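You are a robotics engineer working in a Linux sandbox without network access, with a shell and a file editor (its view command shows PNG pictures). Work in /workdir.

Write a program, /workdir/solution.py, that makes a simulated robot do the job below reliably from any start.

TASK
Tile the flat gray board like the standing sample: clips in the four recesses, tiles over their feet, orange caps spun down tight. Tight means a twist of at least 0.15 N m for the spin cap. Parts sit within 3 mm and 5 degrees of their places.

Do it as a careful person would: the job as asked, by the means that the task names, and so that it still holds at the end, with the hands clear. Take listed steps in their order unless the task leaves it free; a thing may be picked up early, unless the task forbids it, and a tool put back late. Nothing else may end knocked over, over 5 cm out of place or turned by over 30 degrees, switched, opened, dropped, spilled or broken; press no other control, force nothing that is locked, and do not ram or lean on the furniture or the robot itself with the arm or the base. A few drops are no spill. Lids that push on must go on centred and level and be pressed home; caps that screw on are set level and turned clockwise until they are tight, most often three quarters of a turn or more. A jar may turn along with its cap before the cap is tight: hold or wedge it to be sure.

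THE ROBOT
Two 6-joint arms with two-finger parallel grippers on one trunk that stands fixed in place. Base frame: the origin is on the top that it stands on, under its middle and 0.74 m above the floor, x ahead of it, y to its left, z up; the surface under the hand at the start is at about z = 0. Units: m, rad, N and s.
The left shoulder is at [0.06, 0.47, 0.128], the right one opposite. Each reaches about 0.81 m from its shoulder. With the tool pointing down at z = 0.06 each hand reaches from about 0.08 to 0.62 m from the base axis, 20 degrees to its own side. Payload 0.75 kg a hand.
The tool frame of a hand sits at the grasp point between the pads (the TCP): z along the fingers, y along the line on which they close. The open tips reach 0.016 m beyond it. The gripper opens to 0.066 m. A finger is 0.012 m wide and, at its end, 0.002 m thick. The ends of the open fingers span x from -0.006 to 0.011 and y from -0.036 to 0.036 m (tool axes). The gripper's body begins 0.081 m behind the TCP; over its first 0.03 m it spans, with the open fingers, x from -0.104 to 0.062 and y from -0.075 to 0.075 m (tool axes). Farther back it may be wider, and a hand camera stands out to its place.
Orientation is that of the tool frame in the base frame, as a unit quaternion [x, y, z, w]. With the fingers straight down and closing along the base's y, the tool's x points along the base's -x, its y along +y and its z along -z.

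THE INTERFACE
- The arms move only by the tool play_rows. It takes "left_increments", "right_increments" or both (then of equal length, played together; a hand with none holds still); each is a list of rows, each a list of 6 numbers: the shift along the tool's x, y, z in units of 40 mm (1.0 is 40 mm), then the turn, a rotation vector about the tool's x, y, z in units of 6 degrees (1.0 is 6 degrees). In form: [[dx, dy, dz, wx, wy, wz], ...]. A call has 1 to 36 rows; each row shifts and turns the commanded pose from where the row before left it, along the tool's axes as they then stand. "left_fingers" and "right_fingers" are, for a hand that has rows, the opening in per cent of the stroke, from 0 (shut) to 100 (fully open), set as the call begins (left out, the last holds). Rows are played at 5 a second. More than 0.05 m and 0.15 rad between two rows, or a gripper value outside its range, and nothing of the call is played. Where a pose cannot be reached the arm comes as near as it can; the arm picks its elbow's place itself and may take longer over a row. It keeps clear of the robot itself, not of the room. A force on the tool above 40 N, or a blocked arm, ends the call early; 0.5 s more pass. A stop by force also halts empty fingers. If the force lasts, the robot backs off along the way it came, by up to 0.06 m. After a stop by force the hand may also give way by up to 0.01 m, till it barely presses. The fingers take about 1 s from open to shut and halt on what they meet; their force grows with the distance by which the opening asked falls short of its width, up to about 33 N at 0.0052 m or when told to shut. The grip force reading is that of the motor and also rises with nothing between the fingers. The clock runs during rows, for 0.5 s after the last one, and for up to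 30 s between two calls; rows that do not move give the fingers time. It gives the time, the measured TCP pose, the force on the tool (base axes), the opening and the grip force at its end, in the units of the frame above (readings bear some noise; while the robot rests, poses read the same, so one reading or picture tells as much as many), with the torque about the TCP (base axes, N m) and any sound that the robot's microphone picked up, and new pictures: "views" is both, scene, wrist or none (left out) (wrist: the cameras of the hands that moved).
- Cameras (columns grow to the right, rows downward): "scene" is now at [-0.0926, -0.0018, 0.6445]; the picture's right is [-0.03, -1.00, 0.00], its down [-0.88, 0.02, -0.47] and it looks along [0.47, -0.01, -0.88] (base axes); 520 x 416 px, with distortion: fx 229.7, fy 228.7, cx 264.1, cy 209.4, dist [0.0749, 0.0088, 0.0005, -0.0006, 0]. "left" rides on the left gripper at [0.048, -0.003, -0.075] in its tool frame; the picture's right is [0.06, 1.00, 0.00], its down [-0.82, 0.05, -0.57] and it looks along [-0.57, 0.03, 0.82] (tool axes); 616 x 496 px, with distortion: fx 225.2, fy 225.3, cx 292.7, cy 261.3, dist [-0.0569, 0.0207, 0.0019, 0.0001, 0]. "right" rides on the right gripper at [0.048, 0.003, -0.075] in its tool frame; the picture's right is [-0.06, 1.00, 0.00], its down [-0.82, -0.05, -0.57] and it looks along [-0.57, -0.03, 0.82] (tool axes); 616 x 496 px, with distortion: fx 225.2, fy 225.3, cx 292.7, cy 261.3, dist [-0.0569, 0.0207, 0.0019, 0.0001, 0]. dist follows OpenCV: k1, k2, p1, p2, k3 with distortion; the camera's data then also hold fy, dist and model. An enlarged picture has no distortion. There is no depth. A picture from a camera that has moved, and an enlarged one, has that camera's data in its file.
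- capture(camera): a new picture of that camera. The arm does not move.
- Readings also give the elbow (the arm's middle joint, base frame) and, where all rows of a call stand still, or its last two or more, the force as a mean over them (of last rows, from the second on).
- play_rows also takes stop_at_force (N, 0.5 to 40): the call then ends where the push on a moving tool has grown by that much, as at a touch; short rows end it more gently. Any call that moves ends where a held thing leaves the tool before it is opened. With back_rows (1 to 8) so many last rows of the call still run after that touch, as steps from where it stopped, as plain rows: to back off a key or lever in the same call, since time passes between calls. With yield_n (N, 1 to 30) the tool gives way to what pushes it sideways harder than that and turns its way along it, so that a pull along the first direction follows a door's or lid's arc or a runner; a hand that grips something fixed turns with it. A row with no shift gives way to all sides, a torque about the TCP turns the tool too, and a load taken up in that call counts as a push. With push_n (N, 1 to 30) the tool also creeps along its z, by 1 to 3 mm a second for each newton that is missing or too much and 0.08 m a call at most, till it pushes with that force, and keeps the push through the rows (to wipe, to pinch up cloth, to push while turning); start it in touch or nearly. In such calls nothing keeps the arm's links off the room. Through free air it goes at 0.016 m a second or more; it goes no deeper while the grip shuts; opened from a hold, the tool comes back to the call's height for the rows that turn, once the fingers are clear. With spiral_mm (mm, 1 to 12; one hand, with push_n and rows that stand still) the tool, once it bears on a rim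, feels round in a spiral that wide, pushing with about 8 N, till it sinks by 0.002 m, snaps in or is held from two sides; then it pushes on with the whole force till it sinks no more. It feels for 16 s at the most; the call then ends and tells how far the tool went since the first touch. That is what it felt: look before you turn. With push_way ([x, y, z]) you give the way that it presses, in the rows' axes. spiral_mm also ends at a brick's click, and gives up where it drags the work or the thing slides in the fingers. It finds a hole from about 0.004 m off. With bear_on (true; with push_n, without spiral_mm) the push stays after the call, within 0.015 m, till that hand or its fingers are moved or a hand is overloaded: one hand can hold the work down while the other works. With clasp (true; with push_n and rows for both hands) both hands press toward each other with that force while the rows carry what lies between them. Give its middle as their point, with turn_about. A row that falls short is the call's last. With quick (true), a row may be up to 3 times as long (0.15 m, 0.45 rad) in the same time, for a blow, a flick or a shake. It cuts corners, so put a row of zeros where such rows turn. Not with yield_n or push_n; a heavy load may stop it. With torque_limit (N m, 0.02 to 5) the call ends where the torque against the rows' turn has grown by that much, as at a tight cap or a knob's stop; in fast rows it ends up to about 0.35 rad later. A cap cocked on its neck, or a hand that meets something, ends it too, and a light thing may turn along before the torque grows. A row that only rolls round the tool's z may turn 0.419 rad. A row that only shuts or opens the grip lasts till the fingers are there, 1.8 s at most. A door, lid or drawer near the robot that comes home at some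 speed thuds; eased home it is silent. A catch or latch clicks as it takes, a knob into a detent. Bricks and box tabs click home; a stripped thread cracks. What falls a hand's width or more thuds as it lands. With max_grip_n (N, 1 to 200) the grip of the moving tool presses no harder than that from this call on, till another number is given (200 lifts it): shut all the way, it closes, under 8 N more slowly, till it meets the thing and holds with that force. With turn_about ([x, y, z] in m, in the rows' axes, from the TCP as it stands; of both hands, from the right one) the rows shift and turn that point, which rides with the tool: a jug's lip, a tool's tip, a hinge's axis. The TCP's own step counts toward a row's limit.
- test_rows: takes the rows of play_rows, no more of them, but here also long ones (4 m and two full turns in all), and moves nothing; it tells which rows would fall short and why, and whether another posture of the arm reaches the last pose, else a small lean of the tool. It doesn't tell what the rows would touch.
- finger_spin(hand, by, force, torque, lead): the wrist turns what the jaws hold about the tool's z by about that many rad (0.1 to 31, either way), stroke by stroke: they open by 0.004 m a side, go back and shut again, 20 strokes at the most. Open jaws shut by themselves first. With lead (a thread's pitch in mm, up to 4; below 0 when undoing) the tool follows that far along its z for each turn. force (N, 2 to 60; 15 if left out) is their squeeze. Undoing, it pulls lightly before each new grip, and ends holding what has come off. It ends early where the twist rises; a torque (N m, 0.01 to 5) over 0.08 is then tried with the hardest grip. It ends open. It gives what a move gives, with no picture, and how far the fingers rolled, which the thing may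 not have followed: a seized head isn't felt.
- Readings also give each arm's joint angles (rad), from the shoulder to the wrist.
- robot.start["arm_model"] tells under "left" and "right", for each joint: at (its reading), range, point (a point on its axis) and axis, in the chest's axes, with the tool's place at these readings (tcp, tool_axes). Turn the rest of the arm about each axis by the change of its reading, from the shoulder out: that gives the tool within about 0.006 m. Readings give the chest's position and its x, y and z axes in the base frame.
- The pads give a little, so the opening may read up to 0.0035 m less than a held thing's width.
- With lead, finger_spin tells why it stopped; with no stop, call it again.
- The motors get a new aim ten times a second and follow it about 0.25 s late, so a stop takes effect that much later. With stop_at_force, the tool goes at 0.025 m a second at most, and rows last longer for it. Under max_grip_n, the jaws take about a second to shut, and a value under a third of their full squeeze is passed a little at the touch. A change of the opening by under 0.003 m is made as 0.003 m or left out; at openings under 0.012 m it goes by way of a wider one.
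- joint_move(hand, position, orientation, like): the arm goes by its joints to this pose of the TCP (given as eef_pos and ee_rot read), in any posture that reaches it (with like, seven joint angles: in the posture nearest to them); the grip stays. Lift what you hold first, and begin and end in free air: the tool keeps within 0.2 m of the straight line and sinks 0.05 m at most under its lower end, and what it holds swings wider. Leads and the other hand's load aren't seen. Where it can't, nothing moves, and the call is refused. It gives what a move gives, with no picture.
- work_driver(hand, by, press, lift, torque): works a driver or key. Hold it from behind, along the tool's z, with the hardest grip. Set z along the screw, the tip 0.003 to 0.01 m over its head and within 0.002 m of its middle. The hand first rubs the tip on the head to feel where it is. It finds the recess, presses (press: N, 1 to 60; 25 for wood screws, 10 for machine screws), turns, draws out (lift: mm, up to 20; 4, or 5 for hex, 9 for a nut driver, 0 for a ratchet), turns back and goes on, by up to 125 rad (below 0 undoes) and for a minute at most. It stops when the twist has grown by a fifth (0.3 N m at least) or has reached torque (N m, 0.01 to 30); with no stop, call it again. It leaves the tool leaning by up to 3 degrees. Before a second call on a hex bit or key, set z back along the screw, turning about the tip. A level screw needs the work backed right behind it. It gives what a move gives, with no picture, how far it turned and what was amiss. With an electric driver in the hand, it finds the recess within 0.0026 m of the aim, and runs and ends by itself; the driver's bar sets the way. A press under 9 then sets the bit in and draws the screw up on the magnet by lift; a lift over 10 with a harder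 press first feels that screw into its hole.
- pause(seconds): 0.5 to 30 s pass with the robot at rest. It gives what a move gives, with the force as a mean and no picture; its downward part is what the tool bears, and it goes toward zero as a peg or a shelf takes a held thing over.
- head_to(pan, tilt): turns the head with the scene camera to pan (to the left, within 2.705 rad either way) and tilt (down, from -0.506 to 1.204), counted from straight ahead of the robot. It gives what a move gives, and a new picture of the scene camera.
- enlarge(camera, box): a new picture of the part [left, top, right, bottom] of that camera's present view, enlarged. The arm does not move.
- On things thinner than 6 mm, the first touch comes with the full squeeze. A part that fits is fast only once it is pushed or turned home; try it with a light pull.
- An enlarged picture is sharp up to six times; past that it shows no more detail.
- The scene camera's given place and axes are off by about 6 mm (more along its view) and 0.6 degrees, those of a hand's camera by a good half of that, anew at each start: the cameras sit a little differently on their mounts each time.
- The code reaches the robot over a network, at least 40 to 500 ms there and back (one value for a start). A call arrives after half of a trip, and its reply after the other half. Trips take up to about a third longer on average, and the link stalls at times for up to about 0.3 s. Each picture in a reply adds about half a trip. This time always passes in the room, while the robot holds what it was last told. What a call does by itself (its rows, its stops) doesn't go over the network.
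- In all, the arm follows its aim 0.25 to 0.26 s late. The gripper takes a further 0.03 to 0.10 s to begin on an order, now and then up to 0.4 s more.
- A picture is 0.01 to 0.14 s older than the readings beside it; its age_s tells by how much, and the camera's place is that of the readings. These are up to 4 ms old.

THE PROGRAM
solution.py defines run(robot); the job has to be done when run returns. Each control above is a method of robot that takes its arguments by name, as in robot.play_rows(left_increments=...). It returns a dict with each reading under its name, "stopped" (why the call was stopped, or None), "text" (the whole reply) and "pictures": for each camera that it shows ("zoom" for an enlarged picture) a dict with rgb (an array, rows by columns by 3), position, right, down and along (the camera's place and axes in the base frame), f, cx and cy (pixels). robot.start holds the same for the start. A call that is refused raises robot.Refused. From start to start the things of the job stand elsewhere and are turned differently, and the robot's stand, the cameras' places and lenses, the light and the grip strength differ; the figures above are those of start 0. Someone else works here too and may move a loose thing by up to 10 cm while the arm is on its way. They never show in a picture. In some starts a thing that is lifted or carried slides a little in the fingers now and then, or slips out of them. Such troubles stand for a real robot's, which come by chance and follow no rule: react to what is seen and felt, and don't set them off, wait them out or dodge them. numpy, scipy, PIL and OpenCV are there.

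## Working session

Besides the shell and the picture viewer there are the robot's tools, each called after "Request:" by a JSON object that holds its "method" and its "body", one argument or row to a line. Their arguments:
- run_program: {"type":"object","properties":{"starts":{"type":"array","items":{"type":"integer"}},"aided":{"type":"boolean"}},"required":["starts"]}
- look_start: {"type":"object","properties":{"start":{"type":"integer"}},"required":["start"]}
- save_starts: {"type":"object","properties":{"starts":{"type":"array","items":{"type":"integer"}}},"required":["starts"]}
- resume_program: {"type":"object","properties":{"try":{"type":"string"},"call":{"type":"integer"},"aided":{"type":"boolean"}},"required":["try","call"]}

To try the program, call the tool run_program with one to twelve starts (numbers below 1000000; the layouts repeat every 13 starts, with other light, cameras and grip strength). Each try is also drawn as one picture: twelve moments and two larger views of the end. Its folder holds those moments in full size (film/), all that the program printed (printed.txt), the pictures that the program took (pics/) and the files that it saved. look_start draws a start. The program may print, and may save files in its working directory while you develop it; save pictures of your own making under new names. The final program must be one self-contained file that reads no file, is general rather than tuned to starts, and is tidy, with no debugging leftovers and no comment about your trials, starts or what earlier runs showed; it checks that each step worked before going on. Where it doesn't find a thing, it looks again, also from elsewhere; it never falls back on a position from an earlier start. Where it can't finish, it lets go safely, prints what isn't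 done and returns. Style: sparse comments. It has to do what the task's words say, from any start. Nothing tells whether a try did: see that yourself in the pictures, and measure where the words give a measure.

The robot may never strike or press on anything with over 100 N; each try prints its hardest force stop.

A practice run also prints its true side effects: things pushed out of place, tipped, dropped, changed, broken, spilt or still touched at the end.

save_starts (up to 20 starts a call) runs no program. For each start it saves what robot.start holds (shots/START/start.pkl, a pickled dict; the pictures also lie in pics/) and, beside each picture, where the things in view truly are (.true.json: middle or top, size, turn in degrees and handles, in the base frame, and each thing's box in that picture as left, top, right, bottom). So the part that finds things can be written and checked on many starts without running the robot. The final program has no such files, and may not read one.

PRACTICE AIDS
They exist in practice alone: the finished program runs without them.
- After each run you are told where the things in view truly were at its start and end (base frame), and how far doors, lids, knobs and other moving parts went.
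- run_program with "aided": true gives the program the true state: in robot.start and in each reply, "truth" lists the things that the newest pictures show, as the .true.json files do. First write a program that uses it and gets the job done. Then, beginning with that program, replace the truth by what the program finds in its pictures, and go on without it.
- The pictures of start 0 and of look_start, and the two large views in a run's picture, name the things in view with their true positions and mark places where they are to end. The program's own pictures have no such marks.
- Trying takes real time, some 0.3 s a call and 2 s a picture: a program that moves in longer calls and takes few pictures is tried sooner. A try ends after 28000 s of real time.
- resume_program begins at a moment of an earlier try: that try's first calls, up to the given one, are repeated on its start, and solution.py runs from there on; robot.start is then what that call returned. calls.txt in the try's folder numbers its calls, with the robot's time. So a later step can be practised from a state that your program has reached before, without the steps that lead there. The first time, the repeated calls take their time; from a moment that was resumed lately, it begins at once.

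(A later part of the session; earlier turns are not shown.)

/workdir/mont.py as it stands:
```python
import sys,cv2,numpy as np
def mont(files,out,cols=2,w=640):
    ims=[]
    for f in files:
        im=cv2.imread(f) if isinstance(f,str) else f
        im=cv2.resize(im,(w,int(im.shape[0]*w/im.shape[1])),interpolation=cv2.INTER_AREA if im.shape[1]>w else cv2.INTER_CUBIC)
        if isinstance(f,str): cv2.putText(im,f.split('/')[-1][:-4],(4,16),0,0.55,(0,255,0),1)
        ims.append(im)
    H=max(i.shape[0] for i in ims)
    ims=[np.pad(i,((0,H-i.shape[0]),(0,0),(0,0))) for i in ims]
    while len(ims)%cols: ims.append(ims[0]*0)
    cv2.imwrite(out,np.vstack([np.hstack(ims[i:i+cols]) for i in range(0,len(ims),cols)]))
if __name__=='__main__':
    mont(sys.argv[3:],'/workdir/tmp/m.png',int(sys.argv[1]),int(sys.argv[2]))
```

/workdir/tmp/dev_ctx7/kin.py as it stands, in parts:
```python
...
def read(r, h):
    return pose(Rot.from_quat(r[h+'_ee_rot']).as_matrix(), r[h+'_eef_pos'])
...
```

```bash
cd /workdir && cmp solution.py tmp/solution_caged.py && cmp solution.py runs/065_start13000/solution.py && echo "solution.py is the tested file"; python3 - <<'EOF'
import re
s=open('tmp/end055.py').read()
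new='''D = {
13000: ((.32,.1), [(.321,.16,90),(.32,.039,-90),(.383,.099,89),(.258,.099,90),(.35,.031,-91),(.351,.17,90),(.289,.03,87),(.289,.17,-94)]),
26014: ((.32,0), [(.32,.061,89),(.319,-.061,88),(.382,0,-90),(.258,.001,90),(.351,.07,-93),(.288,-.071,-91),(.35,-.069,89),(.289,.07,86)]),
39028: ((.32,.1), [(.32,.161,-90),(.32,.039,90),(.257,.101,-91),(.383,.1,-90),(.351,.17,-93),(.289,.17,86),(.351,.03,87),(.29,.03,89)]),
52042: ((.32,-.1), [(.32,-.04,-90),(.32,-.159,90),(.382,-.1,89),(.259,-.099,-90),(.351,-.03,87),(.289,-.17,-93),(.29,-.029,-91),(.35,-.17,87)]),
65056: ((.32,.1), [(.32,.16,90),(.319,.038,90),(.382,.1,-90),(.258,.1,90),(.289,.17,-94),(.35,.031,90),(.35,.17,-90),(.289,.03,-93)]),
78070: ((.27,-.05), [(.27,.011,-91),(.27,-.11,88),(.208,-.049,-91),(.332,-.051,-90),(.239,-.12,-93),(.3,-.12,88),(.301,.02,-92),(.239,.02,88)]),
91084: ((.32,0), [(.319,.06,-91),(.32,-.06,-91),(.383,0,-91),(.258,0,90),(.289,-.07,87),(.351,.07,89),(.289,.07,86),(.35,-.071,-92)]),
104098: ((.32,0), [(.32,.061,90),(.319,-.06,89),(.382,0,-91),(.257,0,89),(.351,.071,-91),(.35,-.07,-92),(.288,.071,-91),(.288,-.07,90)]),
117112: ((.32,.1), [(.32,.161,-90),(.321,.039,90),(.258,.099,89),(.383,.1,-90),(.351,.17,-93),(.289,.171,-92),(.289,.03,88),(.351,.03,-92)]),
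130126: ((.32,0), [(.32,.061,89),(.32,-.061,90),(.258,.001,-90),(.382,0,-91),(.351,.07,-93),(.29,.07,-93),(.289,-.07,-93),(.35,-.07,-93)]),
143140: ((.32,-.1), [(.319,-.038,90),(.32,-.16,-92),(.258,-.099,90),(.381,-.1,90),(.289,-.171,-90),(.288,-.031,89),(.35,-.17,-92),(.351,-.03,-93)]),
156154: ((.32,-.1), [(.319,-.039,90),(.319,-.159,-92),(.256,-.099,-90),(.381,-.1,-90),(.288,-.031,-91),(.35,-.171,89),(.288,-.171,90),(.35,-.031,90)]),
}
'''
exec(re.sub(r'D = \{.*?\n\}\n',new,s,flags=re.S))
EOF
for s in 13000 26014 39028 52042 65056 78070 91084 104098 117112 130126 143140 156154; do ls runs/065_start$s/pics/*zoom*.png | sort -V | tail -1; done > tmp/last.txt; python3 mont.py 4 330 $(cat tmp/last.txt)
```

```text
solution.py is the tested file
13000 tiles 1.4 mm 1 deg; clips 1.4 mm 4 deg; distinct places 8
26014 tiles 1.0 mm 2 deg; clips 1.4 mm 4 deg; distinct places 8
39028 tiles 1.4 mm 1 deg; clips 1.0 mm 4 deg; distinct places 8
52042 tiles 2.0 mm 1 deg; clips 1.4 mm 3 deg; distinct places 8
65056 tiles 1.4 mm 0 deg; clips 1.4 mm 4 deg; distinct places 8
78070 tiles 1.0 mm 2 deg; clips 1.0 mm 3 deg; distinct places 8
91084 tiles 1.4 mm 1 deg; clips 1.4 mm 4 deg; distinct places 8
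104098 tiles 1.4 mm 1 deg; clips 1.4 mm 2 deg; distinct places 8
117112 tiles 1.0 mm 1 deg; clips 1.0 mm 3 deg; distinct places 8
130126 tiles 1.0 mm 1 deg; clips 1.0 mm 3 deg; distinct places 8
143140 tiles 1.4 mm 2 deg; clips 1.4 mm 3 deg; distinct places 8
156154 tiles 2.2 mm 2 deg; clips 1.4 mm 1 deg; distinct places 8
```

View /workdir/tmp/m.png

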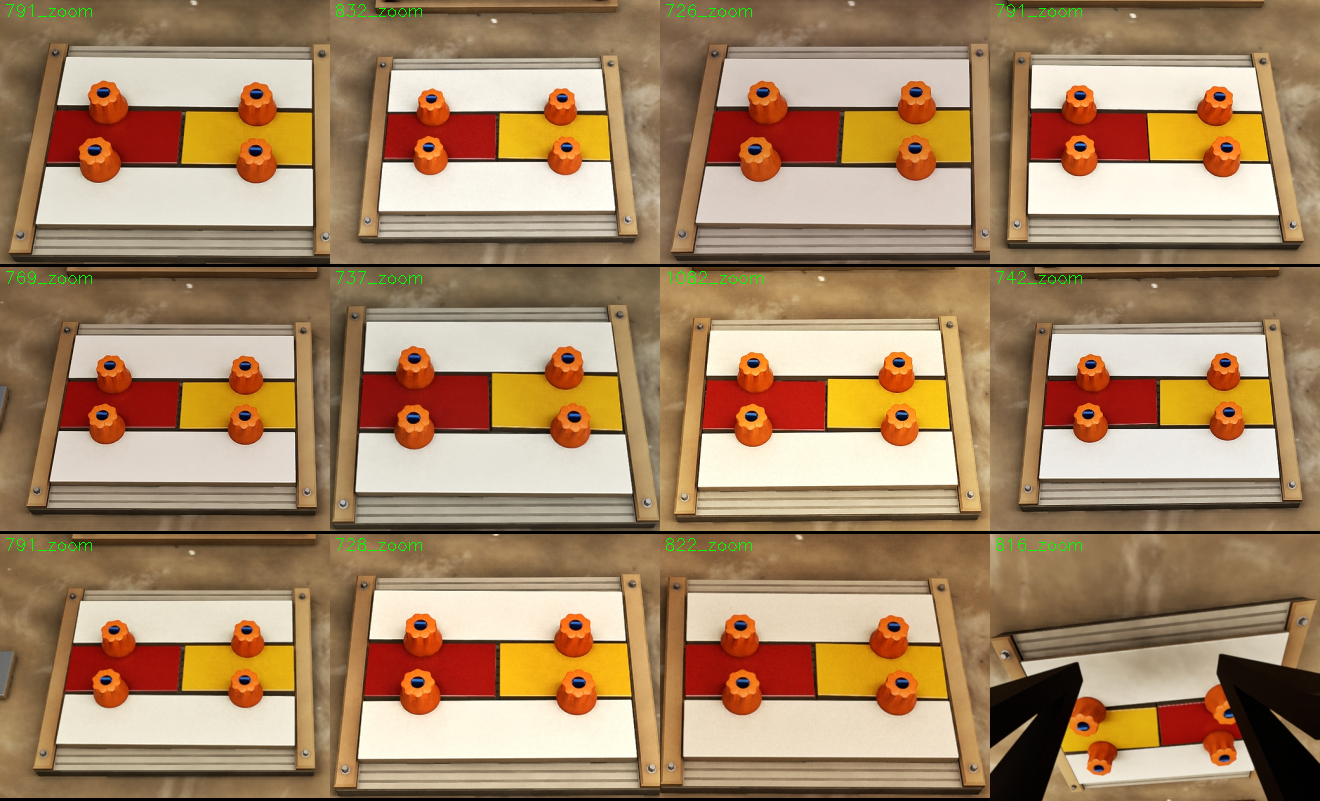

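View /workdir/runs/065_start91084/film.png

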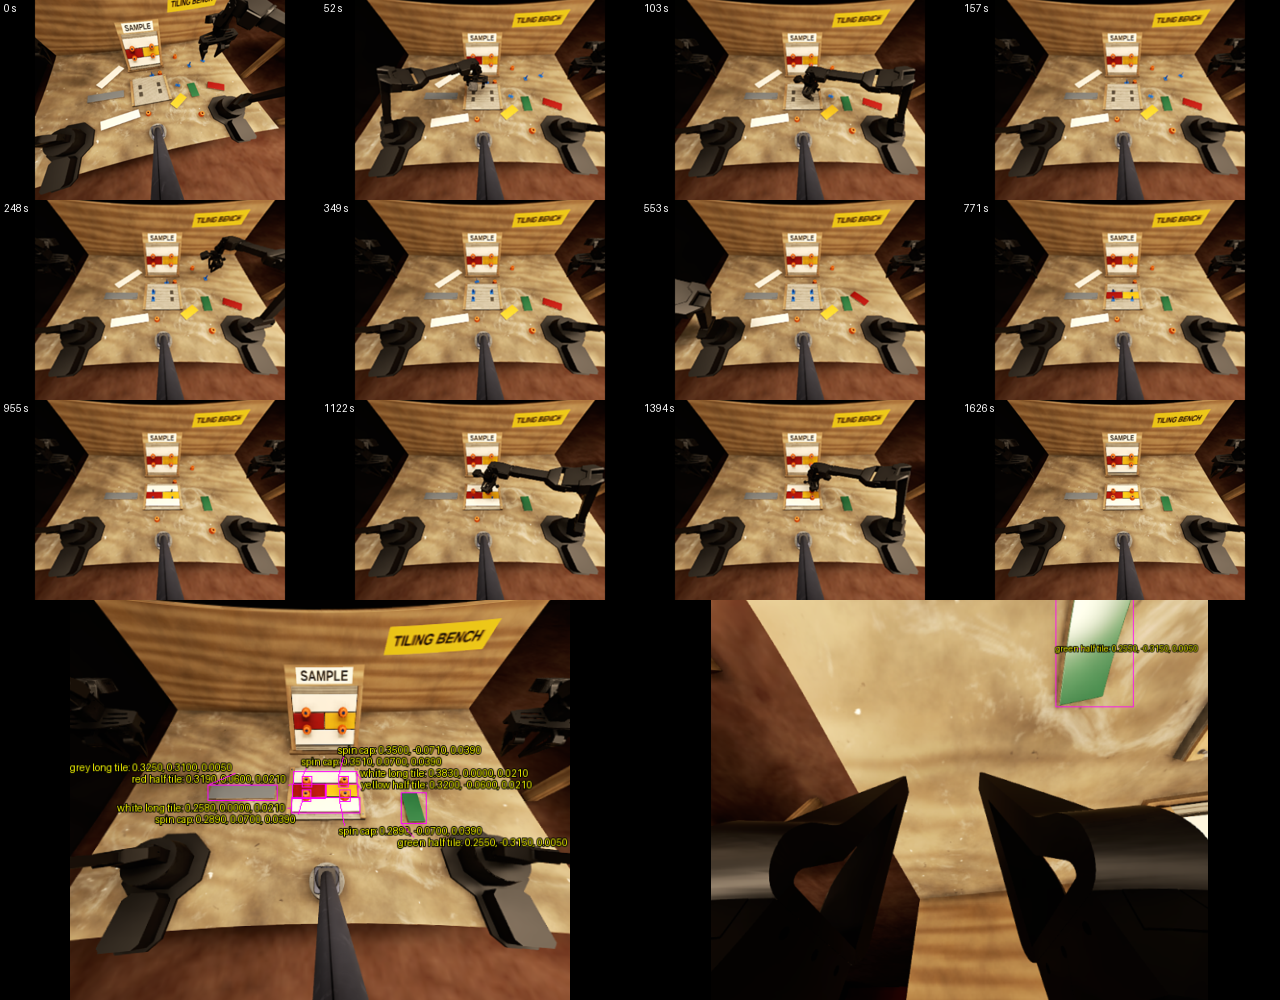

